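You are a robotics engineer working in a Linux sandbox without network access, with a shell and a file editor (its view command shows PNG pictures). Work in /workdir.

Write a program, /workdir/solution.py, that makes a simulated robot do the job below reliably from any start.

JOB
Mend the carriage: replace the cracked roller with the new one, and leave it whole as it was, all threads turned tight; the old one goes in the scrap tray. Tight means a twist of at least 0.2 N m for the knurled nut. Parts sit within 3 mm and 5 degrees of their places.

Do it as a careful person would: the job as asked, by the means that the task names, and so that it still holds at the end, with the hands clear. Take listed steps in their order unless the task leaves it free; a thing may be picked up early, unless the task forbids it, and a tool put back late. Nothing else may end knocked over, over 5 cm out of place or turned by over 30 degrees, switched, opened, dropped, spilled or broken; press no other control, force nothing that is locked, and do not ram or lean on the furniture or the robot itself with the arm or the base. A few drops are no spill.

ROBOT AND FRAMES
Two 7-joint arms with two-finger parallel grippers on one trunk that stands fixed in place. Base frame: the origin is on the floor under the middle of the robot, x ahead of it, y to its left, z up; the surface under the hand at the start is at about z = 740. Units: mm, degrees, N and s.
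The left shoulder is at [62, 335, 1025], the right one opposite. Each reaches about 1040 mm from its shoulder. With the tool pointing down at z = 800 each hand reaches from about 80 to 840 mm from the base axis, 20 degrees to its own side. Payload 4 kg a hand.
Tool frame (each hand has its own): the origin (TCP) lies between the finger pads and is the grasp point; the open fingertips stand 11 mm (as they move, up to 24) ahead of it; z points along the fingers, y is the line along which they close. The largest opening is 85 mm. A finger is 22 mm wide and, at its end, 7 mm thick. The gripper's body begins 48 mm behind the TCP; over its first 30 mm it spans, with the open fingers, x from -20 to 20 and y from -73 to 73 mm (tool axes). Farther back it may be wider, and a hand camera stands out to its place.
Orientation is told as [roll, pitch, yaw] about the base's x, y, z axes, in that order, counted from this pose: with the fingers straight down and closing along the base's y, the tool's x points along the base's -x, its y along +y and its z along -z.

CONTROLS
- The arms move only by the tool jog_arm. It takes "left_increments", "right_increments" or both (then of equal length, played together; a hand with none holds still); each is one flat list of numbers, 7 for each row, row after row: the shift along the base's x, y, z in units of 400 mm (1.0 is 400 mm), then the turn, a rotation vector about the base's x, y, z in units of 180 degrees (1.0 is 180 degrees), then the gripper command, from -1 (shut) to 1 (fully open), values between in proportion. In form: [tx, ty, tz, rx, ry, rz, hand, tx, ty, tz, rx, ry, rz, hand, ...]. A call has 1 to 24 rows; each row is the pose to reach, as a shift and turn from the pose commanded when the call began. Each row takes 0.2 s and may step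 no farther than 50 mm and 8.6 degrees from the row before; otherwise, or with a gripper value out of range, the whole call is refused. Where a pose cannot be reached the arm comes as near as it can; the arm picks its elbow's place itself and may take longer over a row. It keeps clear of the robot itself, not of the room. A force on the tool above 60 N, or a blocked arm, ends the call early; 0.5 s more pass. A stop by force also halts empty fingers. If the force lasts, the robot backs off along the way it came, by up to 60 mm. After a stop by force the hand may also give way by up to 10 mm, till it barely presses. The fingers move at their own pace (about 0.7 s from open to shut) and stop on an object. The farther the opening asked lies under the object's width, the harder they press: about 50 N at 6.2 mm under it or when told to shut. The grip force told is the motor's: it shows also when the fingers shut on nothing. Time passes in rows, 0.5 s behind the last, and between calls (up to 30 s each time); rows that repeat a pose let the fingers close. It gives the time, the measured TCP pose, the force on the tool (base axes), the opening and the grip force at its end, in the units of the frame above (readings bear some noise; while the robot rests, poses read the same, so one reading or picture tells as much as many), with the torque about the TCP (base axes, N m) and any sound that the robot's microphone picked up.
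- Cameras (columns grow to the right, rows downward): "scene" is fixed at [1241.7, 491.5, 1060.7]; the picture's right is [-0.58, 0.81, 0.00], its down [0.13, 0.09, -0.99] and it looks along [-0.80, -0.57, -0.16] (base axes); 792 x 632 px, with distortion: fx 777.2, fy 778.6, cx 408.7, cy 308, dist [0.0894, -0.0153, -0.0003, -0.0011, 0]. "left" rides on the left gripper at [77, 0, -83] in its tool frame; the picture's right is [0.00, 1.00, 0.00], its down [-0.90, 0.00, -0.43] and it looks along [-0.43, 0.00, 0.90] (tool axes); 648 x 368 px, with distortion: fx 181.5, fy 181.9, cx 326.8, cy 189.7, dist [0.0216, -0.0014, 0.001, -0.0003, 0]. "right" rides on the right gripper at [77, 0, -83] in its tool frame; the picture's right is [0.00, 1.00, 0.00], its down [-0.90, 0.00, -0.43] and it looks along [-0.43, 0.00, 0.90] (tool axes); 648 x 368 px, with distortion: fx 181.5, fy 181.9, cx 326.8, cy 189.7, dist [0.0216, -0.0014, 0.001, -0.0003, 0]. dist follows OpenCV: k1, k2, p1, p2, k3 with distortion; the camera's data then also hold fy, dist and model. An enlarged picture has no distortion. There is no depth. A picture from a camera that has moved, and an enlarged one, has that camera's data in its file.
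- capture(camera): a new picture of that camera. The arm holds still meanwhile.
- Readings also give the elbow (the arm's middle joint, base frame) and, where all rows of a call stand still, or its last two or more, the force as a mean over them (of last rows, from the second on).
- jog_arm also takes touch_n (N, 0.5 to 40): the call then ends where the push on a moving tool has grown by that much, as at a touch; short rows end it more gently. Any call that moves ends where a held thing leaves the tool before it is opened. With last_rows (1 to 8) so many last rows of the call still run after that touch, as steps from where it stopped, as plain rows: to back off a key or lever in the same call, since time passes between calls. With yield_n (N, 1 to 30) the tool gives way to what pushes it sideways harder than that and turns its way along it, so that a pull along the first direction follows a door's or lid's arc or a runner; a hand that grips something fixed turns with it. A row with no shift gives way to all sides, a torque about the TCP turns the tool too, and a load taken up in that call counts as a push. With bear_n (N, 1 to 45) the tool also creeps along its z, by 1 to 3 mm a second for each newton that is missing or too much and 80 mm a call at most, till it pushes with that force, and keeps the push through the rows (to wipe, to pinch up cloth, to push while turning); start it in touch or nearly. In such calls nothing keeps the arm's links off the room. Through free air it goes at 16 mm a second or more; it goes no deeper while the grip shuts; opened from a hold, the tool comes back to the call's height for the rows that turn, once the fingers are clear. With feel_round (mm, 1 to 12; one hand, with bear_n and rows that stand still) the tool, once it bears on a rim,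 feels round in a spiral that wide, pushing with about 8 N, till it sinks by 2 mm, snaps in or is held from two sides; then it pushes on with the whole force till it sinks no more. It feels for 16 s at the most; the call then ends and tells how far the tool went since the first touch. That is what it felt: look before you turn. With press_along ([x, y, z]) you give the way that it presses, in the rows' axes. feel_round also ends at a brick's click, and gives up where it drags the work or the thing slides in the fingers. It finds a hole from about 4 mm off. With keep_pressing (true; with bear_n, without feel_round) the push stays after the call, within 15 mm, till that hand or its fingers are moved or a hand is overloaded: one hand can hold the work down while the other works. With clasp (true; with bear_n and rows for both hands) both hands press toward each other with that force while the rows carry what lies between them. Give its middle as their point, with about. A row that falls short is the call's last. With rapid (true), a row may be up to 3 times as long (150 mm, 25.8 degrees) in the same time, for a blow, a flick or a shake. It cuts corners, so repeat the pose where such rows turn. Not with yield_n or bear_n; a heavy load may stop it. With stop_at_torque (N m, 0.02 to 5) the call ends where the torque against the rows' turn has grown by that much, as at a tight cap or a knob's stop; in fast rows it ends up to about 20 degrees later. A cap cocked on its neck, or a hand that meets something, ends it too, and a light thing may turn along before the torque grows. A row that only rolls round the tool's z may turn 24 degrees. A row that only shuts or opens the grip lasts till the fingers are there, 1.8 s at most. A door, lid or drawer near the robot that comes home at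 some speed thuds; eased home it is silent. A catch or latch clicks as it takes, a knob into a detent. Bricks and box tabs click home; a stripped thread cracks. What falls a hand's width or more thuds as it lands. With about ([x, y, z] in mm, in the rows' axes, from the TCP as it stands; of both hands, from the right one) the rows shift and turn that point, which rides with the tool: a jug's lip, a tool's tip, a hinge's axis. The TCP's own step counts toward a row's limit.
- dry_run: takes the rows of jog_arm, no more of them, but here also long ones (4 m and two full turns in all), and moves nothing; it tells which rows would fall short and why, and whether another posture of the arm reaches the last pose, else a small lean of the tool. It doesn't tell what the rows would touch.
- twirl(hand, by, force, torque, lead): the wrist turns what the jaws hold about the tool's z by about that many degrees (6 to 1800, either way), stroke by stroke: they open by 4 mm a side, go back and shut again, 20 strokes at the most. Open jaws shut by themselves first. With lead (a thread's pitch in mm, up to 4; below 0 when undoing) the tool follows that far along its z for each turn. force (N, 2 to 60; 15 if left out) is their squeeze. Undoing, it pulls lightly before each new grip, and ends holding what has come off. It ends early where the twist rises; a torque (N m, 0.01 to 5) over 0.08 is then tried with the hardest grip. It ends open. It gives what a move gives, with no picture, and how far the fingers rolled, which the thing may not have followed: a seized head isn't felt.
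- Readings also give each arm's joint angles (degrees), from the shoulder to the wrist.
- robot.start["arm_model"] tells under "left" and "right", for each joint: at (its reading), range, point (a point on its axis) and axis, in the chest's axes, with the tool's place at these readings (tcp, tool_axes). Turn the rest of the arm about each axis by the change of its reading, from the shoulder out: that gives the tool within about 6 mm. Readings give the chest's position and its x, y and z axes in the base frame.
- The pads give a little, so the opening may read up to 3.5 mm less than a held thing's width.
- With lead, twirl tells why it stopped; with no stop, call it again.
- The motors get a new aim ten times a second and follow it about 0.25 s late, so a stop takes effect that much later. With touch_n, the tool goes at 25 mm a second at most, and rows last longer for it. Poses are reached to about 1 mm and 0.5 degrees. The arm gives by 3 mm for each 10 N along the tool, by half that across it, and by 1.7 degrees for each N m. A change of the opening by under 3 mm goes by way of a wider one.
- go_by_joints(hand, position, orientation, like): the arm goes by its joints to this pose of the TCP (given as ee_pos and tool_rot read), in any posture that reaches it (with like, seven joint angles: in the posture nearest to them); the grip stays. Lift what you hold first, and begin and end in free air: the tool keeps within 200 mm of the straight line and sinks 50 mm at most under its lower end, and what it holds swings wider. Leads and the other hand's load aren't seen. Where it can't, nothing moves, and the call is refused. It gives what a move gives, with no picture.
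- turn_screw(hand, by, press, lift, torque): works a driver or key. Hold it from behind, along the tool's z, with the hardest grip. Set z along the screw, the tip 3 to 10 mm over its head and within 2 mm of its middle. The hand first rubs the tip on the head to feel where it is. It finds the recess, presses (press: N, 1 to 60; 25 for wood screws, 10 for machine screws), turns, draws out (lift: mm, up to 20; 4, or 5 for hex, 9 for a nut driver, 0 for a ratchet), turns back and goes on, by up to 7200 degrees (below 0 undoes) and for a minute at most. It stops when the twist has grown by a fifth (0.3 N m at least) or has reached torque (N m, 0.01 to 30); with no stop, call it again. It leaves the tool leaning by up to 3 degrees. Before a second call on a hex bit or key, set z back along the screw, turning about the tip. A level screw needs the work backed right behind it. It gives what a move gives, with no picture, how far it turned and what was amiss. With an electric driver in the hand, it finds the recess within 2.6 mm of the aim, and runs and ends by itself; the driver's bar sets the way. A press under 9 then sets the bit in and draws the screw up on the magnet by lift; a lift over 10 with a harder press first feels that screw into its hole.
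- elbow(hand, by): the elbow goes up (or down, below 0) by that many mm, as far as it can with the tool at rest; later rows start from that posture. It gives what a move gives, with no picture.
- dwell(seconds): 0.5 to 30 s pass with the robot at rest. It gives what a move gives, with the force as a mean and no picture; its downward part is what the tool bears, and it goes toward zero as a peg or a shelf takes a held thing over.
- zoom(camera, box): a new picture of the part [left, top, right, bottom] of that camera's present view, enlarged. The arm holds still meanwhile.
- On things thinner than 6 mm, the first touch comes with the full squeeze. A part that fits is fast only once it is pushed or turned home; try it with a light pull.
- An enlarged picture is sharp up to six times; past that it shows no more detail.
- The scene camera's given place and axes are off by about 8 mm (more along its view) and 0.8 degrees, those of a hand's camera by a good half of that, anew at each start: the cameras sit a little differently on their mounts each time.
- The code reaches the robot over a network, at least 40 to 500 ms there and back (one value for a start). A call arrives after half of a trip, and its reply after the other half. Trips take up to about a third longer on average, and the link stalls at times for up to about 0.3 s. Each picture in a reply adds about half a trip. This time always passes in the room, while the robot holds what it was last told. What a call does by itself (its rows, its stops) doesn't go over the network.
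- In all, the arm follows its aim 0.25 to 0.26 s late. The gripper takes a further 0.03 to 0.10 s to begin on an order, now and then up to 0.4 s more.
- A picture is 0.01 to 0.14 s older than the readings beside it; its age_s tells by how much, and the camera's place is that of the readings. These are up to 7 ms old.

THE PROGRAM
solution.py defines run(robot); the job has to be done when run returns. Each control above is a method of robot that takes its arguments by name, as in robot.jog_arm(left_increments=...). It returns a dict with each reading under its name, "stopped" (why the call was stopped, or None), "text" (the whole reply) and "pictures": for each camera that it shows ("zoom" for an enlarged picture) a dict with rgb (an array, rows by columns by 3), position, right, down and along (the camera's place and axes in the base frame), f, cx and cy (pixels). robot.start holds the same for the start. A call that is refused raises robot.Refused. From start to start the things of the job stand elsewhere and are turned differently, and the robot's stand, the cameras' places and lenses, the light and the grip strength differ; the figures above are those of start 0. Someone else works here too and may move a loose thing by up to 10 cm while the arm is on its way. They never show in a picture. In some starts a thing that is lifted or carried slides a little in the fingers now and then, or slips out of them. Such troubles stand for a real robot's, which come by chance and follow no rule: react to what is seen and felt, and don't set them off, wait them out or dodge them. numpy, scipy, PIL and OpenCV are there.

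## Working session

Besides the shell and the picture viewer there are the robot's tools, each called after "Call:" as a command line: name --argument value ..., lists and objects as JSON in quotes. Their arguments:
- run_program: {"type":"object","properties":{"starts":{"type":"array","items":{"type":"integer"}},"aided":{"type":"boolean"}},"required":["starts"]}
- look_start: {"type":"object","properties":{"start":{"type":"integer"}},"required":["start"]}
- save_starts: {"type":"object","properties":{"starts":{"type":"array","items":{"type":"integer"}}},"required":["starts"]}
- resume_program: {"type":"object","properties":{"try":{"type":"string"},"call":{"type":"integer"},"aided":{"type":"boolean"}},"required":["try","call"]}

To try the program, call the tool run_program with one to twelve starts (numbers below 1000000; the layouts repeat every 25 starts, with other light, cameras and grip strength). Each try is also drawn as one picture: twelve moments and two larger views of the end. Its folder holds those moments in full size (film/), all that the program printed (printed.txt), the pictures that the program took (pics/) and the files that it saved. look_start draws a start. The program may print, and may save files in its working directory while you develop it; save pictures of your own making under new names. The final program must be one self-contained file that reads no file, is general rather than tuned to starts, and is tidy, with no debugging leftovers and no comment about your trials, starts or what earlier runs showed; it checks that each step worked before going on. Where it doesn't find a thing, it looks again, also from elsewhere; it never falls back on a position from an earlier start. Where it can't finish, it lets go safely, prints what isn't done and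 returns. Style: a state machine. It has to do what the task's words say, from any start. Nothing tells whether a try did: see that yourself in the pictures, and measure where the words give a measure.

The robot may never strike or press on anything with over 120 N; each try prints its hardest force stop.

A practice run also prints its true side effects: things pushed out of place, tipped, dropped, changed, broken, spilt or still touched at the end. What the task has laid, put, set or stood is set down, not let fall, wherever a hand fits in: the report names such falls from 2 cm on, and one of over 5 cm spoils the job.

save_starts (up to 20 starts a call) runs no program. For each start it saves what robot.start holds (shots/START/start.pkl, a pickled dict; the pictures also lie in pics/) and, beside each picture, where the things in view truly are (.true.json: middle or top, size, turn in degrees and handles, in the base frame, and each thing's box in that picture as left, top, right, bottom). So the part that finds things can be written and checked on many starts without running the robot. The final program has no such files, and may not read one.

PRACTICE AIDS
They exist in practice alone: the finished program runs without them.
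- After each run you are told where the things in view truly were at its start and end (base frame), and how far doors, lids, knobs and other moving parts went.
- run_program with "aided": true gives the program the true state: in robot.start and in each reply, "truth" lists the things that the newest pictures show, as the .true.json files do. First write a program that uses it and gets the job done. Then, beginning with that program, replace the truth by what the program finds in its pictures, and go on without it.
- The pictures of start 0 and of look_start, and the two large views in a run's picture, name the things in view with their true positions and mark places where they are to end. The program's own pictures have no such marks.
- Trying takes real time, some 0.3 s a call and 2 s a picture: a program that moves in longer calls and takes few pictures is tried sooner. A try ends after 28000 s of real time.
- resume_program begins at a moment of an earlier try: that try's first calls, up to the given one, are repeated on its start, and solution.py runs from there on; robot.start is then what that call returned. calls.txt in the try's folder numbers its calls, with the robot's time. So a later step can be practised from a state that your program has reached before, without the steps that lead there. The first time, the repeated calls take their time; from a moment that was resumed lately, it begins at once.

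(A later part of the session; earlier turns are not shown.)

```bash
                continue
            self.take_hold()
            if not hand.move(shifted(hand.aim, UP * 7), step=2, touch_n=7):
                return State.LIFT
            self.held, nut.place = None, Place.POST
        nut.place = Place.UNKNOWN
        raise Setback("the nut does not come off")

    def lift(self):
        hand, part = self.hand, self.part
        start, rise = hand.aim, 15
        if apart(part.pose, self.carriage) < 60:
            rise = max(rise, self.post_top(part) + 5 - part.kind.footing(part.pose)[2])
        if hand.move(shifted(start, UP * rise), step=5, touch_n=25):
            hand.move(start, step=4, touch_n=10)
            self.let_go(Place.UNKNOWN)
            raise Setback(f"the {part.kind.name} sticks")
        self.check_grip()
        return State.CHOOSE

    # Setting parts down

    def free_spots(self):
        """Points on the table with room for the held part and the fingers, best first."""
        table, kind = self.table, self.part.kind
        room = table.free_room()
        if kind.is_long:
            ends = [table.points + self.carriage[:3, 0] * x for x in (-28, 0, 28)]
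            room = np.min([sample(room, table.cells(end)) for end in ends], axis=0)
        spare = room - np.ptp(kind.body[:, 1]) / 2 - 20
        stretch = table.distances(self.hand.shoulder)
        usable = (spare > 0) & (stretch > 330) & (stretch < self.hand.length - 55)
        merit = np.minimum(spare, 25) - 0.1 * table.distances(self.part.seat[:3, 3])
        while usable.any():
            spot = table.points[usable][merit[usable].argmax()]
            usable &= table.distances(spot) > 40
            yield spot

    def resting_axes(self):
        """How the held part can be set down: upright, else on its side, else upside down."""
        options = [tool_axes(0, tilt) @ self.held[:3, :3] for tilt in sorted(range(-37, 62), key=abs)]
        axes = min(options, key=lambda a: round(lean(a) / 90) + round(abs(wrapped(lean(a), 90))))
        return levelled(axes) if lean(axes) > 45 else self.carriage[:3, :3]

    def park(self):
        """Set the held part on the table; if not upright, then so that it can be righted."""
        kind, axes = self.part.kind, self.resting_axes()
        for spot in self.free_spots():
            target = kind.resting(axes, spot)
            spins = range(0, 360, 10)
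            if lean(target) > 45:
                spins = [spin for spin in spins[::3]
                         if self.righting_grip(kind, kind.spun(target, spin)) is not None]
            if (tool := self.best_delivery(target, spins)) is not None:
                self.set_down(tool, Place.TABLE)
                return State.CHOOSE
        raise Setback(f"there is no room to put the {kind.name} down")

    def scrap(self):
        """Look at the tray from over it, then set the old roller down in its middle."""
        def over_tray():
            tool = self.best_delivery(shifted(self.tray.pose, UP * TRAY_FLOOR))
            if tool is None:
                self.tray.place = Place.UNKNOWN
                raise Setback("the hand cannot get into the scrap tray")
            return tool

        self.travel(shifted(over_tray(), UP * 80))
        self.confirm(self.tray)
        self.table.raise_heights(self.blocks())
        self.set_down(over_tray(), Place.TRAY)
        return State.CHOOSE

    def set_down(self, tool, place):
        """Lower the held part till it stands, let go and look at it."""
        hand, part = self.hand, self.part
        target = tool @ self.held
        self.travel(shifted(tool, UP * 40))
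        touched = hand.move(shifted(tool, -UP * 7), step=3, touch_n=4)
        self.check_grip()
        if not touched or hand.pose[2, 3] > tool[2, 3] + 9:
            self.table.shun(target, 40)
            raise Setback(f"the {part.kind.name} found no footing")
        self.let_go(place)
        part.pose = target
        self.rise()
        if not self.setbacks[part]:
            self.confirm(part)
            return
        part.place = Place.UNKNOWN
        if not self.examine(part, target):
            raise Setback(f"the {part.kind.name} is not where it was set down")

    # Building parts in

    def offer(self):
        """Bring the held part exactly over its stud or pin; held askew, it is taken anew."""
        hand, part = self.hand, self.part
        tool = self.best_delivery(part.seat)
        if tool is None or slant(tool) > (2 if part.kind is NUT else 12):
            return State.PARK if self.may_try_again() else State.GIVE_UP
        on_top = at_height(tool @ self.held, self.post_top(part))
        self.travel(shifted(on_top, UP * 16) @ np.linalg.inv(self.held))
        self.measure_held(UP)
        hand.heard = ""
        hand.settle(shifted(on_top, UP * 4) @ np.linalg.inv(self.held))
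        return State.PUSH_HOME

    def push_home(self):
        """Slide the held part down its post; where it catches, ease it sideways."""
        hand, part, kind = self.hand, self.part, self.part.kind
        home = part.seat[2, 3] + (THREAD_LENGTH if kind is NUT else 0)
        for _ in range(5):
            gap = (hand.aim @ self.held)[2, 3] - home
            hand.move(shifted(hand.aim, -UP * (gap + 8)), step=3, rest=2,
                      touch_n=18 if kind is CAP else 7)
            self.check_grip()
            foot = (hand.pose @ self.held)[2, 3]
            if foot < home + 3.5:
                self.let_go(Place.POST)
                part.pose = at_height(part.seat, home)
                return State.SCREW if kind is NUT else State.CHECK_SEAT
            hand.feel(on_rim=foot > self.post_top(part) - 3)
        raise Setback(f"the {kind.name} does not go on")

    def screw(self):
        """Run the nut down stroke by stroke, then tighten it."""
        hand, nut = self.hand, self.part
        last, first = STROKE_YAWS
        for _ in range(12):
            self.regrip_nut(first)
            advance = min(THREAD_PITCH * (first - last) / 360, nut.pose[2, 3] - nut.seat[2, 3])
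            if not hand.roll(last - first, -advance - 0.5, stop_at_torque=0.15):
                nut.pose = shifted(nut.pose, -UP * advance)
                continue
            for torque in NUT_TORQUES:
                self.regrip_nut(np.clip(tool_yaw(hand.aim), -200, -40))
                if hand.tighten(torque):
                    hand.set_fingers(NUT.width + PLAY)
                    return State.CHECK_SEAT
        self.plan.insert(0, (nut, Place.TABLE))
        raise Setback("the nut does not get tight")

    def check_seat(self):
        """Look whether the part is on its stud or pin, and right down."""
        part, kind = self.part, self.part.kind
        self.rise()
        travel = self.post_top(part) - part.seat[2, 3]
        ends = [transform(shifted(part.seat, UP * rise), kind.body) for rise in (0, travel)]
        views = [self.hand.look(np.vstack(ends), margin=5)]
        pose, match, _ = fit_pose(views, kind, shifted(part.seat, UP * (travel / 2 - 2)),
                                  (0.3, 0.3, travel / 2, 0, 0, kind.spin))
        if match < 0.45 or colour_share(views, kind, pose) < 0.5 or pose[2, 3] > part.seat[2, 3] + 3:
            part.place = Place.UNKNOWN
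            if not self.examine(part, pose) or part.place is not Place.POST:
                raise Setback(f"the {kind.name} does not show in its place")
            if part.pose[2, 3] > part.seat[2, 3] + 3:
                self.plan.insert(0, (part, Place.TABLE))
                raise Setback(f"the {kind.name} sits too high")
        if kind is CAP and "snap" not in self.hand.heard:
            self.plan.insert(0, (part, Place.TABLE))
            raise Setback("the cap has not snapped on")
        part.pose, part.place = part.seat, Place.SEAT
        return State.CHOOSE

    # Ending, and getting over setbacks

    def inspect(self):
        """Make sure that the old roller still lies in the tray, and leave the hands clear."""
        old = self.old_roller
        if not self.examine(old, old.pose) or old.place is not Place.TRAY:
            old.place = self.tray.place = Place.UNKNOWN
            self.plan.append((old, Place.TRAY))
            raise Setback("the cracked roller does not show in the tray")
        self.withdraw()
        print("The carriage is mended; the cracked roller is in the scrap tray.")
        return State.END

    def recover(self):
        """Free the hand from where it is; a part that will not go in is taken anew."""
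        if not self.parts:
            return State.SURVEY
        hand = self.hand
        hand.move(hand.aim, rest=2)
        if self.held is None:
            hand.set_fingers(max(hand.opening + 4, self.width + PLAY))
        elif not hand.holds(self.width) or self.rise(touch_n=25):
            self.let_go(Place.UNKNOWN)
        if self.held is not None:
            return State.CHOOSE if self.setbacks[self.part] % 2 else State.PARK
        self.rise()
        if hand.is_twisted:
            self.withdraw()
        return State.CHOOSE

    def give_up(self):
        """Put down what is held, draw back and tell what is left to do."""
        with suppress(*self.troubles):
            self.recover()
            if self.held is not None:
                self.park()
        with suppress(*self.troubles):
            if self.held is not None:
                self.hand.move(at_height(self.hand.aim, self.table.z), step=5, touch_n=4)
                self.let_go(Place.ASTRAY)
            self.withdraw()
        if not self.parts:
            print("Not done: the carriage was not made out, and nothing was touched.")
        elif not self.plan:
            print("Not done: the last look at the scrap tray.")
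        for part, goal in dict(self.plan).items():
            print(f"Not done: the {part.kind.name} is {part.place.value}, to be put {goal.value}.")
        return State.END


def run(robot):
    Repair(robot).run()
E
python3 - <<'E'
exec(open('dev/ed.py').read())
P='src/10_parts.py';V='src/20_vision.py';T='src/30_table.py';H='src/40_hand.py'
sub(P,"from dataclasses import dataclass\nfrom enum import Enum, auto\n","from collections import Counter\nfrom contextlib import suppress\nfrom copy import copy\nfrom dataclasses import dataclass\nfrom enum import Enum, auto\nfrom functools import lru_cache\n")
sub(P,"THREAD_PITCH = 1.25\nNUT_TORQUE = 0.33              # N m, well over what counts as tight","THREAD_PITCH = 1.25\nTHREAD_LENGTH = 8.0            # a nut's way from the thread's start to its seat\nNUT_TORQUES = (0.26, 0.26, 0.23)   # N m, asked in turn; weak fingers slip a little above\nWIDEST = 85.0                  # the fingers' opening")
sub(P,'''def apart(pose, other):''','''def slant(tool):
    """The angle between the fingers and straight down."""
    return 180 - lean(tool)


def levelled(axes):
    """The nearest axes with z exactly up, level or down."""
    hinge = np.cross(UP, axes[:, 2])
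    return turn(hinge / (np.linalg.norm(hinge) + 1e-9), -wrapped(lean(axes), 90)) @ axes


def apart(pose, other):''')
sub(P,"    reversible: bool = False    # the same either way up\n","    reversible: bool = False    # the same either way up\n    blocks: tuple = ()          # its shape as an obstacle, where the hull is too coarse\n")
sub(P,'''        return self.symmetry == 180
''','''        return self.symmetry == 180

    @property
    def spin(self):
        """How far a fit has to search about the part's axis."""
        return min(self.symmetry / 2, 13)

    @property
    def lattice(self):
        """Points that fill the box round the part."""
        lines = map(np.linspace, self.body.min(0), self.body.max(0), (11, 7, 2))
        return np.array(list(product(*lines)))

    def footing(self, pose):
        """The point under the part's middle that is level with its lowest point."""
        return np.r_[transform(pose, self.middle)[:2], transform(pose, self.body)[:, 2].min()]

    def resting(self, axes, spot):
        """The pose with these axes whose footing is the spot."""
        return make_pose(spot - self.footing(make_pose(0, axes)), axes)

    def spun(self, pose, angle):
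        """The pose, turned about the vertical through the part's middle."""
        return self.resting(turn(UP, angle) @ pose[:3, :3], self.footing(pose))
''')
sub(P,'NEW_ROLLER = ring_kind("new roller"','ROLLER = ring_kind("new roller"')
sub(P,"width=26, tip_z=6.5, seat_z=56, symmetry=180)","width=26, tip_z=6.5, seat_z=56, symmetry=180,\n             blocks=(oblong(120, 70, 8, 4), oblong(76, 26, 5, 16)))")
s=open(P).read();a=s.index('TRAY = Kind(');b=s.index('def tip_ahead')
s=s[:a]+'''TRAY_FLOOR = 4.0
TRAY = Kind("scrap tray", is_yellow, np.vstack([oblong(110, 85, 10, 0), oblong(110, 85, 10, 30)]),
            (oblong(110, 85, 10, 30), oblong(104, 79, 7, 30)),
            width=85, tip_z=0, seat_z=0, symmetry=180,
            blocks=(oblong(110, 85, 10, TRAY_FLOOR),
                    *(oblong(110, 4, 1, 30) + (0, y, 0) for y in (-41, 41)),
                    *(oblong(4, 85, 1, 30) + (x, 0, 0) for x in (-53, 53))))
FRAME_BLOCKS = (oblong(204, 34, 2, 22), oblong(124, 74, 8, ROLLER.seat_z),
                *(circle(r, z, x) for x in (-STUD_X, STUD_X)
                  for r, z in ((7, COVER.seat_z), (4, STUD_TOP))),
                *(circle(4, PIN_TOP, x, y) for x, y in CORNERS))


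'''+s[b:];open(P,'w').write(s)

redef(V,'hide','''
    def without(self, bodies, margin=1.0):
        """This view, disregarding what lies behind these convex bodies or close by them."""
        view = copy(self)
        view.clear = self.clear.copy()
        for body in bodies:
            border = disc(1 + min(margin * self.scale(body.mean(0)), 40))
            view.clear[cv2.dilate(self.silhouette(body), border) > 0] = 0
        return view
''')
redef(V,'colour_share','')
sub(V,'class Fit(NamedTuple):','''def colour_share(views, kind, pose):
    """How much of what shows of a part at this pose has the part's colour."""
    shares = []
    for view in views:
        area = (view.silhouette(transform(pose, kind.body)) > 0) & (view.clear > 0)
        if area.any():
            shares.append(view.coloured(kind.colour)[area].mean())
    return np.mean(shares or 0)


class Fit(NamedTuple):''')
sub(V,"span = (*reach, tilt, tilt, min(kind.symmetry / 2, 13))","span = (reach, reach, reach, tilt, tilt, kind.spin)")
sub(V,"(10, 10, 10), 16","10, 16");sub(V,"(2, 2, 2), 12","2, 12")
sub(V,'def likely_poses(views, kind, places, count=4):\n    """Where, among these places on the table, the views best show an upright part."""','''def settled_on(z, views, kind, pose):
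    """The fitted pose, moved along the line of sight to rest at z; None if it is far from that."""
    footing = kind.footing(pose)
    if abs(footing[2] - z) > 7 or abs(wrapped(lean(pose), 90)) > (4 if kind is COVER else 9):
        return None
    sight = np.mean([view.pose[:3, 3] for view in views], axis=0) - footing
    return kind.resting(levelled(pose[:3, :3]), footing + sight * (z - footing[2]) / sight[2])


def likely_poses(views, kind, places, weights, count=5):
    """Where, among these weighted places, the views best show the part."""''')
sub(V,"    found = []\n    while len(found) < count","    scores *= weights\n    found = []\n    while len(found) < count")
sub(V,"scores[:, np.linalg.norm(places - places[place], axis=1) < kind.radius] = 0","scores[:, np.linalg.norm(places - places[place], axis=1) < max(kind.radius, 14)] = 0")
sub(V,"def calibrate(sightings, caps):","def solve_calibration(sightings, caps):")

redef(T,'frame_blocks','')
sub(T,"def hand_points(opening):","@lru_cache\ndef hand_points(opening):")
sub(T,"        self.heights = np.zeros(self.SHAPE)\n        self.room_by_level = {}\n\n    def cells","        self.shunned = np.zeros(self.SHAPE, bool)     # may have been covered since the survey\n        self.clutter = None                           # taken by things of no concern\n        self.heights = np.zeros(self.SHAPE)\n        self.room_by_level = {}\n\n    def distances(self, point):\n        return np.linalg.norm((self.points - point)[..., :2], axis=2)\n\n    def cells")
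redef(T,'seen_bare','''
    def survey(self, views, seeds):
        """Note where any view shows bare table; most of the seed points lie on it."""
        self.bare = np.any([sample(view.bare_table(seeds), view.project(self.points)) > 0.5
                            for view in views], axis=0)
        self.shunned[:] = False

    def shun(self, pose, radius):
        self.shunned |= self.distances(pose[:3, 3]) < radius

    def shows_through(self, body):
        """Whether the table was seen where this body should cover it."""
        return self.bare[self.footprint(body)].mean() > 0.3

    def tops(self, blocks):
        """The height of these blocks over each cell."""
        return np.max([self.footprint(block) * np.float32(block[:, 2].max() - self.z)
                       for block in blocks], axis=0)

    def unexplained(self, blocks):
        """How deep each cell lies in a patch that is neither bare nor these blocks' shadow."""
        known = np.any([self.footprint(block) for block in blocks], axis=0)
        return self.depth(~self.bare & (self.depth(~known) > 18))

    def note_clutter(self, blocks):
        if self.clutter is None:
            self.clutter = self.depth(self.unexplained(blocks) <= 6) < 8
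''')
redef(T,'taken_places','''
    def taken_places(self, blocks):
        """Places on the table, and on top of these blocks, where something else may lie."""
        depth, tops = self.depth(~self.bare), self.tops(blocks)
        taken = (depth > 0) & (depth < 80)
        if self.clutter is not None:
            taken &= ~self.clutter
        return (self.points + tops[..., None] * UP)[::2, ::2][taken[::2, ::2]]
''')
redef(T,'explain','')
redef(T,'raise_heights','''
    def raise_heights(self, blocks):
        """Known things get their heights; unknown ones are taken to rise steeply."""
        depth = self.unexplained(blocks)
        self.heights = np.maximum(np.where(depth > 6, np.minimum(15 + 2 * depth, 270), 0),
                                  self.tops(blocks))
        self.room_by_level = {}

    def free_room(self):
        """For each cell, the radius of the free table round it."""
        return self.depth((self.heights == 0) & ~self.shunned)
''')
redef(T,'footprint','''
    def footprint(self, points):
        hull = cv2.convexHull(np.round(self.cells(points)).astype(np.int32))
        return cv2.fillConvexPoly(np.zeros(self.SHAPE, np.uint8), hull, 1) > 0
''')
redef(T,'note_clutter','''
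    def note_clutter(self, blocks):
        """With all parts known, the patches that they don't account for are other things."""
        depth = self.unexplained(blocks)
        self.bare = depth == 0
        if self.clutter is None:
            self.clutter = self.depth(depth <= 6) < 8
''')

sub(H,"min(self.opening, 85.0)\n","min(self.opening, WIDEST)\n        self.heard = \"\"\n")
sub(H,"        shift, rotation = steps[-1]\n","        self.heard += str(self.reply.get(\"heard\", \"\"))\n        shift, rotation = steps[-1]\n")
sub(H,"self.asked_opening / 42.5 - 1","2 * self.asked_opening / WIDEST - 1")
sub(H,'''    def holds(self, width):''','''    @property
    def is_twisted(self):
        """Whether the last joint stands a turn away from where tool_yaw supposes it."""
        return abs(self.reading("joint angles")[6] - tool_yaw(self.pose) - 140) > 170

    def holds(self, width):''')
redef(H,'settle','''
    def settle(self, goal, within=0.6):
        """Come to rest in free air, exactly over the goal. True if something is in the way."""
        if self.move(goal, step=5, rest=2, touch_n=10):
            return True
        for _ in range(4):
            if apart(self.pose, goal) < within:
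                break
            error, twist = self.steps_to([self.pose])[0]
            self.aim = make_pose(self.aim[:3, 3] + 0.3 * error, turn(twist, 0.3) @ self.aim[:3, :3])
            self.move(goal, rest=1)
        return False
''')
redef(H,'roll','''
    def roll(self, angle, rise=0.0, step=20.0, **guard):
        """Turn about the tool's axis, anticlockwise seen from above, while rising."""
        back = -self.aim[:3, 2]
        shares = np.linspace(0, 1, int(abs(angle) // step) + 2)[1:]
        return self.jog([(back * rise * share, back * angle * share) for share in shares], **guard)
''')
redef(H,'tighten','''
    def tighten(self, torque):
        """Turn a nut slowly till it resists with this torque, and a little on. True if it did."""
        reached = self.roll(-50, step=2.5, stop_at_torque=torque)
        self.roll(-8, step=2.5)
        return reached
''')
redef(H,'look','''
    def finder(self, pose):
        """The camera's geometry with the tool at this pose."""
        view = View(self.lens, self.mount, self.correction)
        view.pose = pose @ self.mount @ self.correction
        return view

    def would_see(self, points, pose):
        """Whether these points would show from this pose, past the open fingers."""
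        view = self.finder(pose).without([transform(pose, block) for block in hand_blocks(WIDEST)])
        return view.shows(points).mean() > 0.8

    def look(self, points=None, margin=12.0):
        """A view enlarged on these points, or the whole view, without the fingers."""
        size = np.array(self.lens["rgb"].shape[1::-1])
        low, high = np.zeros(2), size
        if points is not None:
            finder = self.finder(self.pose)
            pixels = finder.project(points)
            border = margin * finder.scale(np.mean(points, axis=0))
            low = np.clip(pixels.min(0) - border, 0, size - 40)
            high = np.clip(pixels.max(0) + border, low + 40, size)
        reply = self.robot.zoom(camera=self.side, box=[int(edge) for edge in (*low, *high)])
        view = View(reply["pictures"]["zoom"], self.mount, self.correction)
        fingers = [transform(view.tool, block) for block in hand_blocks(self.opening)]
        return view.without(fingers, margin=0.6)
''')
sub(H,'''        rows = [row for start, goal in zip((self.aim, *goals), goals)
                for row in poses_between(start, goal, step)] + [goals[-1]] * rest
''','''        rows = [row for start, goal in zip((self.aim, *goals), goals) if not np.allclose(start, goal)
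                for row in poses_between(start, goal, step)] or [goals[-1]]
        rows += [goals[-1]] * rest
''')
L='dev/logger.py'
redef(L,'fit_pose','''
def fit_pose(views, kind, guess, span, *a, **k):
    f = _fit(views, kind, guess, span, *a, **k)
    if len(a) < 2: _say('FIT', views, kind, guess, f)
    return f
_any = fit_any_way_up
def fit_any_way_up(views, kind, guess):
    f = _any(views, kind, guess); _say(f'ANY{len(views)}', views, kind, guess, f); return f
def _say(tag, views, kind, guess, f):
    p, q, _ = f; m = transform(p, kind.middle); t = _near(kind, m)
    _log('   ', tag, kind.name, m, 'yaw %.1f lean %.1f' % (bearing(p[:3, 0]), lean(p)), 'moved', m - transform(guess, kind.middle), 'q %.2f col %.2f' % (q, colour_share(views, kind, p)),
         *(('err', m - t.get('centre', t.get('top')), t['yaw'], t.get('tilt')) if t else ()))
''')
sub('dev/lib.py','NEW_ROLLER','ROLLER')
sub('dev/lib.py',"""    for b in hand_blocks(s['opening']): v.hide(transform(v.tool,b),1+.6*v.scale(v.tool[:3,3]))
    return v""","""    return v.without([transform(v.tool,b) for b in hand_blocks(s['opening'])],.6)""")
E
sh dev/build.sh; python3 -m pyflakes solution.py 2>&1 | head; cat src/30_table.py | sed -n 14,60p
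```

```text
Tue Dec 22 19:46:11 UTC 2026
{"{'name': 'scrap tray', 'top': [427.0, -150.0, 744.0], 'size': [104.0, 79.0], 'yaw': -158.0}"}
['pop']
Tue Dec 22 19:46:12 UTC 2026
python3.13: No module named pyflakes
class TableMap:
    """Where the table is bare, and how high things stand on the rest of it."""

    CELL = 2.0
    ORIGIN = np.array([100.0, -600.0])
    SHAPE = (550, 500)

    def __init__(self, z):
        self.z = z
        rows, columns = np.indices(self.SHAPE)
        flat = np.dstack([columns, rows]) * self.CELL + self.ORIGIN
        self.points = np.dstack([flat, np.full(self.SHAPE, z)])
        self.bare = np.zeros(self.SHAPE, bool)
        self.shunned = np.zeros(self.SHAPE, bool)     # may have been covered since the survey
        self.clutter = None                           # taken by things of no concern
        self.heights = np.zeros(self.SHAPE)
        self.room_by_level = {}

    def distances(self, point):
        return np.linalg.norm((self.points - point)[..., :2], axis=2)

    def cells(self, points):
        return (np.asarray(points)[..., :2] - self.ORIGIN) / self.CELL

    def depth(self, mask):
        """For each cell, how far it lies inside the mask."""
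        return cv2.distanceTransform(mask.astype(np.uint8), cv2.DIST_L2, 5).clip(max=1e3) * self.CELL

    def footprint(self, points):
        hull = cv2.convexHull(np.round(self.cells(points)).astype(np.int32))
        return cv2.fillConvexPoly(np.zeros(self.SHAPE, np.uint8), hull, 1) > 0

    def survey(self, views, seeds):
        """Note where any view shows bare table; most of the seed points lie on it."""
        self.bare = np.any([sample(view.bare_table(seeds), view.project(self.points)) > 0.5
                            for view in views], axis=0)
        self.shunned[:] = False

    def shun(self, pose, radius):
        self.shunned |= self.distances(pose[:3, 3]) < radius

    def shows_through(self, body):
        """Whether the table was seen where this body should cover it."""
        return self.bare[self.footprint(body)].mean() > 0.3

    def tops(self, blocks):
        """The height of these blocks over each cell."""
```

```bash
cd /workdir && wc -l src/*.py && cat src/10_parts.py src/20_vision.py
```

```text
  260 src/10_parts.py
  296 src/20_vision.py
  110 src/30_table.py
  186 src/40_hand.py
  717 src/50_job.py
 1569 total
"""Mend the carriage: take it apart, swap the cracked roller and rebuild it.

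The right hand does the work and its camera does the looking. Lengths are in
mm, angles in degrees. A pose is a 4 x 4 matrix; a part's own frame has its
origin in the middle of its underside, z up and x along its length.
"""
from collections import Counter
from contextlib import suppress
from copy import copy
from dataclasses import dataclass
from enum import Enum, auto
from functools import lru_cache
from itertools import combinations, product
from typing import NamedTuple

import cv2
import numpy as np
from scipy.optimize import least_squares
from scipy.spatial.transform import Rotation

TABLE_Z = 740.0
STUD_X = 27.0                  # studs and pins, from the carriage's middle
PIN_X, PIN_Y = 48.0, 27.0
STUD_TOP, PIN_TOP = 113.0, 63.0    # over the table
THREAD_PITCH = 1.25
THREAD_LENGTH = 8.0            # a nut's way from the thread's start to its seat
NUT_TORQUES = (0.26, 0.26, 0.23)   # N m, asked in turn; weak fingers slip a little above
WIDEST = 85.0                  # the fingers' opening
UP = np.array([0.0, 0.0, 1.0])


class Setback(Exception):
    """A step did not work; it may be tried again."""


# ---------------------------------------------------------------- geometry

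def turn(axis, degrees):
    """The rotation matrix about a unit axis."""
    return Rotation.from_rotvec(np.multiply(axis, degrees), degrees=True).as_matrix()


def rotation_vector(matrix):
    return Rotation.from_matrix(matrix).as_rotvec(degrees=True)


def make_pose(position, axes=np.eye(3)):
    pose = np.eye(4)
    pose[:3, :3], pose[:3, 3] = axes, position
    return pose


def shifted(pose, shift):
    return make_pose(pose[:3, 3] + shift, pose[:3, :3])


def at_height(pose, z):
    return shifted(pose, UP * (z - pose[2, 3]))


def transform(pose, points):
    return np.asarray(points, float) @ pose[:3, :3].T + pose[:3, 3]


def bearing(vector):
    return np.degrees(np.arctan2(vector[1], vector[0]))


def wrapped(angle, period=360.0):
    return (angle + period / 2) % period - period / 2


def lean(pose):
    """The angle between a part's axis and the vertical."""
    return np.degrees(np.arccos(np.clip(pose[2, 2], -1, 1)))


def slant(tool):
    """The angle between the fingers and straight down."""
    return 180 - lean(tool)


def levelled(axes):
    """The nearest axes with z exactly up, level or down."""
    hinge = np.cross(UP, axes[:, 2])
    return turn(hinge / (np.linalg.norm(hinge) + 1e-9), -wrapped(lean(axes), 90)) @ axes


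def apart(pose, other):
    """The level distance between two poses."""
    return np.linalg.norm(pose[:2, 3] - other[:2, 3])


def circle(radius, z, x=0.0, y=0.0, flutes=0):
    angle = np.linspace(0, 2 * np.pi, 112, endpoint=False)
    radius = radius - 0.7 * np.abs(np.sin(flutes * angle / 2))
    return np.column_stack([x + radius * np.cos(angle), y + radius * np.sin(angle),
                            np.full(len(angle), float(z))])


def oblong(length, width, corner, z):
    points = circle(corner, z) @ turn(UP, 1)
    return points + np.sign(points) * [length / 2 - corner, width / 2 - corner, 0]


def along_loop(loop, spacing):
    """Evenly spaced points on a closed line, and its direction at each."""
    steps = np.roll(loop, -1, axis=0) - loop
    lengths = np.linalg.norm(steps, axis=1) + 1e-9
    ends = np.cumsum(lengths)
    at = np.arange(spacing / 2, ends[-1], spacing)
    index = np.searchsorted(ends, at)
    directions = steps[index] / lengths[index, None]
    return loop[index] + directions * (at - (ends - lengths)[index])[:, None], directions


# ------------------------------------------------------------------- parts

def is_red(r, g, b):
    return (r > 1.6 * g + 5) & (g - b < 0.3 * (r - b))


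def is_yellow(r, g, b):
    return (r > 1.6 * b + 10) & (g - b > 0.5 * (r - b)) & (g < 1.05 * r)


def is_brown(r, g, b):
    return (r > 1.25 * b + 5) & (np.abs(g - b - 0.4 * (r - b)) < 0.22 * (r - b)) & (b > 0.3 * r)


def is_blue(r, g, b):
    return (b > 1.5 * r + 5) & (b > 1.15 * g)


def is_grey(r, g, b):
    return np.minimum(np.minimum(r, g), b) > 0.7 * np.maximum(np.maximum(r, g), b)


@dataclass(frozen=True, eq=False)
class Kind:
    """What a sort of part looks like and how it is held."""
    name: str
    colour: object      # test on the red, green and blue of pixels
    body: np.ndarray    # points whose convex hull gives the silhouette
    rims: tuple         # sharp edges that show from above
    width: float        # between the fingers
    tip_z: float        # fingertips over the underside, when held
    seat_z: float       # underside over the table, when built in
    symmetry: float     # the turn after which it looks the same; 0 if round
    under_rims: tuple = ()      # sharp edges that show from below
    reversible: bool = False    # the same either way up
    blocks: tuple = ()          # its shape as an obstacle, where the hull is too coarse

    @property
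    def height(self):
        return self.body[:, 2].max()

    @property
    def radius(self):
        return np.linalg.norm(self.body[:, :2], axis=1).max()

    @property
    def middle(self):
        return UP * self.height / 2

    @property
    def is_long(self):
        return self.symmetry == 180

    @property
    def spin(self):
        """How far a fit has to search about the part's axis."""
        return min(self.symmetry / 2, 13)

    @property
    def lattice(self):
        """Points that fill the box round the part."""
        lines = map(np.linspace, self.body.min(0), self.body.max(0), (11, 7, 2))
        return np.array(list(product(*lines)))

    def footing(self, pose):
        """The point under the part's middle that is level with its lowest point."""
        return np.r_[transform(pose, self.middle)[:2], transform(pose, self.body)[:, 2].min()]

    def resting(self, axes, spot):
        """The pose with these axes whose footing is the spot."""
        return make_pose(spot - self.footing(make_pose(0, axes)), axes)

    def spun(self, pose, angle):
        """The pose, turned about the vertical through the part's middle."""
        return self.resting(turn(UP, angle) @ pose[:3, :3], self.footing(pose))


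def ring_kind(name, colour, radius, seat_z):
    return Kind(name, colour, np.vstack([circle(radius, 0.4), circle(radius, 14)]),
                (circle(radius - 0.15, 13.9), circle(5.2, 14), circle(4.4, 13.2)),
                width=2 * radius, tip_z=2.5, seat_z=seat_z, symmetry=0, reversible=True,
                under_rims=(circle(radius - 0.15, 0.1), circle(5.2, 0), circle(4.4, 0.8)))


CORNERS = [(PIN_X * i, PIN_Y * j) for i, j in product((-1, 1), repeat=2)]
CAP = Kind("thread cap", is_red,
           np.vstack([circle(7.2, 0), circle(8, 0.8),
                      *(circle(4 + 4 * np.cos(a), 12 + 4 * np.sin(a))
                        for a in np.linspace(0, np.pi / 2, 6))]),
           (), width=16, tip_z=2.5, seat_z=104, symmetry=0,
           under_rims=(circle(7.8, 0.6), circle(5, 0), circle(4.2, 0.8)))
NUT = Kind("knurled nut", is_yellow, np.vstack([circle(9, 0), circle(12.6, 4), circle(12.6, 16)]),
           (circle(13, 16, flutes=14), circle(4.9, 16)),
           width=26, tip_z=3, seat_z=82, symmetry=360 / 14,
           under_rims=(circle(13, 4, flutes=14), circle(8.7, 0.1), circle(4.9, 0)))
CLAMP = Kind("belt clamp", is_blue, np.vstack([oblong(92, 22, 4, 0.4), oblong(92, 22, 4, 10)]),
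             (oblong(92, 22, 4, 9.7),
              *(circle(r, z, x) for x in (-STUD_X, STUD_X) for r, z in ((5.6, 10), (4.8, 9.2)))),
             width=22, tip_z=2, seat_z=72, symmetry=180, reversible=True)
COVER = Kind("cover", is_grey,
             np.vstack([oblong(120, 70, 8, 0), oblong(120, 70, 8, 4), oblong(76, 26, 5, 16)]),
             (oblong(120, 70, 8, 4), oblong(76, 26, 5, 15.7),
              *(circle(4.8, 16, x) for x in (-STUD_X, STUD_X)),
              *(circle(4.8, 4, x, y) for x, y in CORNERS)),
             width=26, tip_z=6.5, seat_z=56, symmetry=180,
             blocks=(oblong(120, 70, 8, 4), oblong(76, 26, 5, 16)))
COLLAR = ring_kind("brass collar", is_yellow, 10, seat_z=42)
ROLLER = ring_kind("new roller", is_grey, 17, seat_z=28)
OLD_ROLLER = ring_kind("cracked roller", is_brown, 17, seat_z=28)
TRAY_FLOOR = 4.0
TRAY = Kind("scrap tray", is_yellow, np.vstack([oblong(110, 85, 10, 0), oblong(110, 85, 10, 30)]),
            (oblong(110, 85, 10, 30), oblong(104, 79, 7, 30)),
            width=85, tip_z=0, seat_z=0, symmetry=180,
            blocks=(oblong(110, 85, 10, TRAY_FLOOR),
                    *(oblong(110, 4, 1, 30) + (0, y, 0) for y in (-41, 41)),
                    *(oblong(4, 85, 1, 30) + (x, 0, 0) for x in (-53, 53))))
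FRAME_BLOCKS = (oblong(204, 34, 2, 22), oblong(124, 74, 8, ROLLER.seat_z),
                *(circle(r, z, x) for x in (-STUD_X, STUD_X)
                  for r, z in ((7, COVER.seat_z), (4, STUD_TOP))),
                *(circle(4, PIN_TOP, x, y) for x, y in CORNERS))


def tip_ahead(opening):
    """How far the fingertips stand ahead of the TCP; they swing on an arc."""
    return -32.6 + 57 * np.sqrt(1 - ((opening - 10) / 115) ** 2)


def hand_blocks(opening):
    """The gripper as convex blocks: the corners of each, in the tool's frame."""
    tip, half = tip_ahead(opening), opening / 2

    def block(x, outline):
        return np.array([(i, y, z) for i in x for y, z in outline], float)

    finger = block((-11, 11), [(half, tip), (half + 7, tip), (half + 14, tip - 8),
                               (half + 17, tip - 38), (half, tip - 38)])
    link = np.vstack([block((-19, 19), [(half + 1, tip - 38), (half + 16, tip - 38), (10, -60)]),
                      block((-15, 15), [(half + 30, tip - 48), (half / 2 + 52, -60),
                                        (half / 2 + 52, -78)])])
    palm = np.vstack([block((-20, 20), [(-25, -48), (25, -48), (-38, -78), (38, -78)]),
                      block((-25, 25), [(-42, -85), (42, -85)])])
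    return [finger, finger * [1, -1, 1], link, link * [1, -1, 1], palm]


# ------------------------------------------------------------------ vision

def camera_pose(picture):
    axes = np.column_stack([picture["right"], picture["down"], picture["along"]])
    return make_pose(picture["position"], Rotation.from_matrix(axes).as_matrix())


def sample(image, pixels):
    """Read an image at a table of pixel positions; zero outside it."""
    return cv2.remap(image, pixels.astype(np.float32), None, cv2.INTER_LINEAR)


def disc(radius):
    return cv2.getStructuringElement(cv2.MORPH_ELLIPSE, (2 * int(radius) + 1,) * 2)


def blobs(mask):
    """The pixel positions of each connected patch, largest first."""
    count, labels, stats, _ = cv2.connectedComponentsWithStats(mask.astype(np.uint8))
    order = sorted(range(1, count), key=lambda i: -stats[i, cv2.CC_STAT_AREA])
    return [np.argwhere(labels == i)[:, ::-1] for i in order[:60]]


class View:
    """A picture without distortion, and where it was taken from."""

    def __init__(self, picture, mount, correction):
        self.stated = camera_pose(picture)
        self.tool = self.stated @ np.linalg.inv(mount)
        self.pose = self.stated @ correction
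        self.f, self.centre = picture["f"], np.array([picture["cx"], picture["cy"]])
        self.rgb = np.ascontiguousarray(picture["rgb"], np.uint8)
        self.clear = np.zeros(self.rgb.shape[:2], np.float32)
        self.clear[3:-3, 3:-3] = 1

    def project(self, points):
        local = (np.asarray(points) - self.pose[:3, 3]) @ self.pose[:3, :3]
        return self.f * local[..., :2] / np.maximum(local[..., 2:], 1) + self.centre

    def on_level(self, pixels, z):
        """Where the rays through these pixels meet the level z."""
        flat = (np.asarray(pixels, float) - self.centre) / self.f
        rays = flat @ self.pose[:3, :2].T + self.pose[:3, 2]
        return self.pose[:3, 3] + rays * (z - self.pose[2, 3]) / np.minimum(rays[..., 2:], -1e-3)

    def scale(self, point):
        """Pixels for each mm at this point."""
        return self.f / max((point - self.pose[:3, 3]) @ self.pose[:3, 2], 1)

    def silhouette(self, points):
        hull = cv2.convexHull(np.clip(self.project(points), -2e4, 2e4).astype(np.float32))
        mask = np.zeros(self.clear.shape, np.uint8)
        return cv2.fillConvexPoly(mask, np.round(hull).astype(np.int32), 1)

    def without(self, bodies, margin=1.0):
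        """This view, disregarding what lies behind these convex bodies or close by them."""
        view = copy(self)
        view.clear = self.clear.copy()
        for body in bodies:
            border = disc(1 + min(margin * self.scale(body.mean(0)), 40))
            view.clear[cv2.dilate(self.silhouette(body), border) > 0] = 0
        return view

    def shows(self, points):
        return sample(self.clear, self.project(points)[None])[0] > 0.99

    def coloured(self, colour):
        smooth = cv2.GaussianBlur(self.rgb.astype(np.float32), (0, 0), 0.8)
        return colour(*smooth.transpose(2, 0, 1)) & (self.clear > 0)

    def edges(self, blur):
        """The colour gradient's tensor (xx, xy, yy) and the clear mask, as one image."""
        smooth = cv2.GaussianBlur(self.rgb.astype(np.float32) / 255, (0, 0), blur)
        lab = cv2.cvtColor(smooth, cv2.COLOR_RGB2Lab)
        across, down = (cv2.Sobel(lab, cv2.CV_32F, *way) * blur / 3.2 for way in ((1, 0), (0, 1)))
        return np.dstack([(across * across).sum(2), (across * down).sum(2),
                          (down * down).sum(2), self.clear]).astype(np.float32)

    def bare_table(self, seeds):
        """The smooth, table-coloured area that hangs together with the seed points."""
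        pixels = np.round(self.project(seeds)[self.shows(seeds)]).astype(int)
        if len(pixels) < 5:
            return np.zeros_like(self.clear)
        at_seeds = pixels[:, 1], pixels[:, 0]
        logs = np.log(cv2.GaussianBlur(self.rgb.astype(np.float32), (0, 0), 1.2) + 10)
        slope = np.sqrt(sum((cv2.Sobel(logs, cv2.CV_32F, *way) ** 2).mean(2)
                            for way in ((1, 0), (0, 1)))) / 8
        change = cv2.GaussianBlur(logs, (0, 0), 1) - np.median(logs[at_seeds], axis=0)
        light = change.mean(2)
        hue = np.linalg.norm(change - light[..., None], axis=2)
        smooth = slope < max(0.014, 3 * np.median(slope[at_seeds]))
        alike = smooth & (hue < 0.04) & (light > -0.45) & (light < 0.3) & (self.clear > 0)
        count, labels = cv2.connectedComponents(cv2.erode(alike.astype(np.uint8), disc(1)), None, 4)
        seeded = np.bincount(labels[at_seeds], minlength=count) > 0.05 * len(pixels)
        return cv2.dilate((seeded[labels] & (labels > 0)).astype(np.float32), disc(1))


def colour_share(views, kind, pose):
    """How much of what shows of a part at this pose has the part's colour."""
    shares = []
    for view in views:
        area = (view.silhouette(transform(pose, kind.body)) > 0) & (view.clear > 0)
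        if area.any():
            shares.append(view.coloured(kind.colour)[area].mean())
    return np.mean(shares or 0)


class Fit(NamedTuple):
    pose: np.ndarray
    match: float        # the share of the outline that lies on an edge
    evidence: float     # grows with each point that does, falls with each that doesn't


def outline(kind, pose, view):
    """Points and directions, in the part's frame, of the edges that a view shows."""
    spacing = np.sqrt(kind.radius) / 4
    pixels = view.project(transform(pose, kind.body)).astype(np.float32)
    hull = kind.body[cv2.convexHull(pixels, returnPoints=False).ravel()]
    points, directions = along_loop(hull, spacing)
    eye = transform(np.linalg.inv(pose), view.pose[:3, 3]) - kind.middle
    rims = kind.rims if eye[2] > 0 else kind.under_rims
    if not rims or abs(eye[2]) < kind.height / 2 + 15:
        return points, directions
    beyond = (rims[0][0, 2] - points[:, 2]) * np.sign(eye[2]) > 1
    lines = [(points[beyond], directions[beyond])] + [along_loop(rim, spacing) for rim in rims]
    return tuple(np.vstack(column) for column in zip(*lines))


def edge_strength(view, edges, points, directions, axes, positions):
    """For many poses, the colour step across each outline point, and if it shows."""
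    places = points @ axes.transpose(0, 2, 1) + positions[:, None]
    pixels = view.project(places)
    way = view.project(places + 0.1 * directions @ axes.transpose(0, 2, 1)) - pixels
    u, v = np.moveaxis(way / (np.linalg.norm(way, axis=-1, keepdims=True) + 1e-9), -1, 0)
    xx, xy, yy, shows = np.moveaxis(sample(edges, pixels), -1, 0)
    across = np.maximum(xx * v * v - 2 * xy * u * v + yy * u * u, 0)
    along = np.maximum(xx + yy - across, 0)
    return np.maximum(np.sqrt(across) - np.sqrt(along), 0) * shows, shows


def fit_pose(views, kind, guess, span, frame=np.eye(3), blurs=(1.0, 0.5, 0.2)):
    """Lay a part's outline on the pictures' edges.

    span bounds the search round the guess: shifts along the frame's three axes,
    tilts about its x and y, and the spin about the part's own axis.
    """
    random = np.random.default_rng(0)
    span = np.array(span, float)
    middle = transform(guess, kind.middle)
    unit = np.array([1, 1, 1, *np.degrees([1.5, 1.5, 1]) / kind.radius])

    def poses(trials):
        tilt = Rotation.from_rotvec(trials[:, 3:5] @ frame.T[:2], degrees=True).as_matrix()
        axes = tilt @ guess[:3, :3] @ turn(UP, trials[:, 5:])
        return axes, middle + trials[:, :3] @ frame.T - axes @ kind.middle

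    def strengths(scenes, trials):
        return np.concatenate([edge_strength(*scene, *poses(trials)) for scene in scenes], axis=2)

    pose = guess
    trials = np.vstack([np.zeros(6), random.uniform(-span, span, (3000, 6))])
    trials[::2, 3:5] = 0
    for blur in blurs:
        scenes = [(view, view.edges(max(blur * view.scale(middle), 0.9)), *outline(kind, pose, view))
                  for view in views]
        for spread in (1.0, 0.5, 0.3, 0.15):
            best = trials[np.argsort(-np.sqrt(strengths(scenes, trials)[0]).sum(1))[:25]]
            first, second, third = best[random.integers(len(best), size=(3, 300))]
            bred = first + (second - third) * random.uniform(0, 1, (300, 1))
            noise = random.normal(size=bred.shape) * np.minimum(unit * blur * spread, span)
            trials = np.vstack([best, np.clip(bred + noise, -span, span)])
        axes, positions = poses(best[:1])
        pose = make_pose(positions[0], axes[0])
    strength, shows = strengths(scenes, best[:1])
    hits = (strength > 2).sum()
    return Fit(pose, hits / max(shows.sum(), 0.4 * shows.size), hits - 0.6 * shows.sum())


def fit_any_way_up(views, kind, guess):
    """Fit a part near the guess that may stand, lie on its side or be upside down."""
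    def fit(middle, axes, reach, tilt, blurs):
        span = (reach, reach, reach, tilt, tilt, kind.spin)
        return fit_pose(views, kind, make_pose(middle - axes @ kind.middle, axes), span, axes, blurs)

    attitudes = [guess[:3, :3]]
    if not kind.is_long:
        attitudes += [turn((1, 0, 0), 180)] * (not kind.reversible)
        attitudes += [turn(UP, heading) @ turn((1, 0, 0), 90)
                      for heading in range(0, 180 if kind.reversible else 360, 30)]
    rough = [fit(transform(guess, kind.middle), axes, 10, 16, (1.4, 0.6))
             for axes in attitudes]
    rough.sort(key=lambda found: -found.evidence)
    return max((fit(transform(found.pose, kind.middle), found.pose[:3, :3], 2, 12, (0.5, 0.2))
                for found in rough[:4]), key=lambda found: found.evidence)


def settled_on(z, views, kind, pose):
    """The fitted pose, moved along the line of sight to rest at z; None if it is far from that."""
    footing = kind.footing(pose)
    if abs(footing[2] - z) > 7 or abs(wrapped(lean(pose), 90)) > (4 if kind is COVER else 9):
        return None
    sight = np.mean([view.pose[:3, 3] for view in views], axis=0) - footing
    return kind.resting(levelled(pose[:3, :3]), footing + sight * (z - footing[2]) / sight[2])


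def likely_poses(views, kind, places, weights, count=5):
    """Where, among these weighted places, the views best show the part."""
    yaws = np.arange(0, 180, 7.5) if kind.is_long else [0]
    scores = np.zeros((len(yaws), len(places)))
    face = kind.body[::len(kind.body) // 16] * [0.7, 0.7, 0] + 0.8 * kind.height * UP
    for view in views:
        edges = view.edges(1.2)
        tinted = view.coloured(kind.colour).astype(np.float32)
        for score, yaw in zip(scores, yaws):
            axes = turn(UP, yaw)
            tint = sample(tinted, view.project(places[:, None] + face @ axes.T)).mean(1)
            hopeful = np.flatnonzero(tint > 0.3)[:30000]
            if not len(hopeful):
                continue
            loops = kind.rims or (circle(kind.radius, kind.height / 2),)
            for loop in loops:
                lines = along_loop(loop, np.ptp(loop[:, 0]) / 4)
                strength, _ = edge_strength(view, edges, *lines, axes[None], places[hopeful])
                evidence = np.log1p(np.minimum(strength, 8)).mean(1)
                score[hopeful] += tint[hopeful] * evidence / len(loops)
    scores *= weights
    found = []
    while len(found) < count and scores.max(initial=0) > 0:
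        yaw, place = np.unravel_index(scores.argmax(), scores.shape)
        found.append(make_pose(places[place], turn(UP, yaws[yaw])))
        scores[:, np.linalg.norm(places - places[place], axis=1) < max(kind.radius, 14)] = 0
    return found


def find_carriage(views):
    """The carriage's rough pose: two red caps on a blue clamp, alike in all views."""
    def support(colour, points):
        return sum(sample(cv2.dilate(view.coloured(colour).astype(np.float32), disc(5)),
                          view.project(points)[None])[0] for view in views)

    pairs = []
    for view in views:
        spots = [view.on_level(patch.mean(0), TABLE_Z + CAP.seat_z + CAP.height / 2)
                 for patch in blobs(view.coloured(is_red)) if len(patch) > 15]
        pairs += [(a, b) for a, b in combinations(spots, 2)
                  if abs(np.linalg.norm(a - b) - 2 * STUD_X) < 8]
    if not pairs:
        return None
    first, second = np.array(pairs).transpose(1, 0, 2)
    middles = (first + second) / 2 * [1, 1, 0] + TABLE_Z * UP
    votes = np.array([support(is_red, first), support(is_red, second),
                      support(is_blue, middles + NUT.seat_z * UP)])
    best = np.argmax(votes.sum(0) + votes.min(0))
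    if votes[:, best].min() < 1.5:
        return None
    return make_pose(middles[best], turn(UP, wrapped(bearing(first[best] - second[best]), 180)))


def cap_pixel(view, place):
    """Where the middle of the cap expected near this place shows, or None."""
    scale, expected = view.scale(place), view.project(place)
    red = cv2.morphologyEx(view.coloured(is_red).astype(np.uint8), cv2.MORPH_OPEN, disc(3 * scale))
    spots = [patch.mean(0) for patch in blobs(red) if len(patch) > 130 * scale ** 2]
    spot = min(spots, key=lambda pixel: np.linalg.norm(pixel - expected), default=None)
    if spot is None or np.linalg.norm(spot - expected) > 25 * scale:
        return None
    guess = make_pose(view.on_level(spot, place[2]) - CAP.middle)
    pose, match, _ = fit_pose([view], CAP, guess, (3, 3, 12, 0, 0, 0), view.pose[:3, :3])
    return view.project(transform(pose, CAP.middle)) if match > 0.7 else None


def solve_calibration(sightings, caps):
    """Solve for the camera's mounting error and the places of the two caps.

    sightings holds (view, which cap, pixel). The caps' height is the least
    certain figure, so the nominal one is kept if the pictures agree with it.
    """
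    def unpack(x):
        return make_pose(x[:3], turn(x[3:6], 1)), caps + np.c_[x[6:10].reshape(2, 2), [x[10]] * 2]

    def misfits(x, height_weight):
        correction, places = unpack(x)
        errors = [x[:3] / 50, x[3:6] / 5, [x[10] * height_weight]]
        for view, cap, pixel in sightings:
            view.pose = view.stated @ correction
            errors.append((view.project(places[cap]) - pixel) / view.scale(places[cap]))
        return np.concatenate(errors)

    fit = least_squares(misfits, np.zeros(11), args=(0,), loss="soft_l1", f_scale=0.2)
    if abs(fit.x[10]) < 4:
        fit = least_squares(misfits, fit.x, args=(2,), loss="soft_l1", f_scale=0.2)
    if np.percentile(np.abs(fit.fun[7:]), 80) > 0.4:
        raise Setback("the views of the caps do not agree")
    return unpack(fit.x)
```

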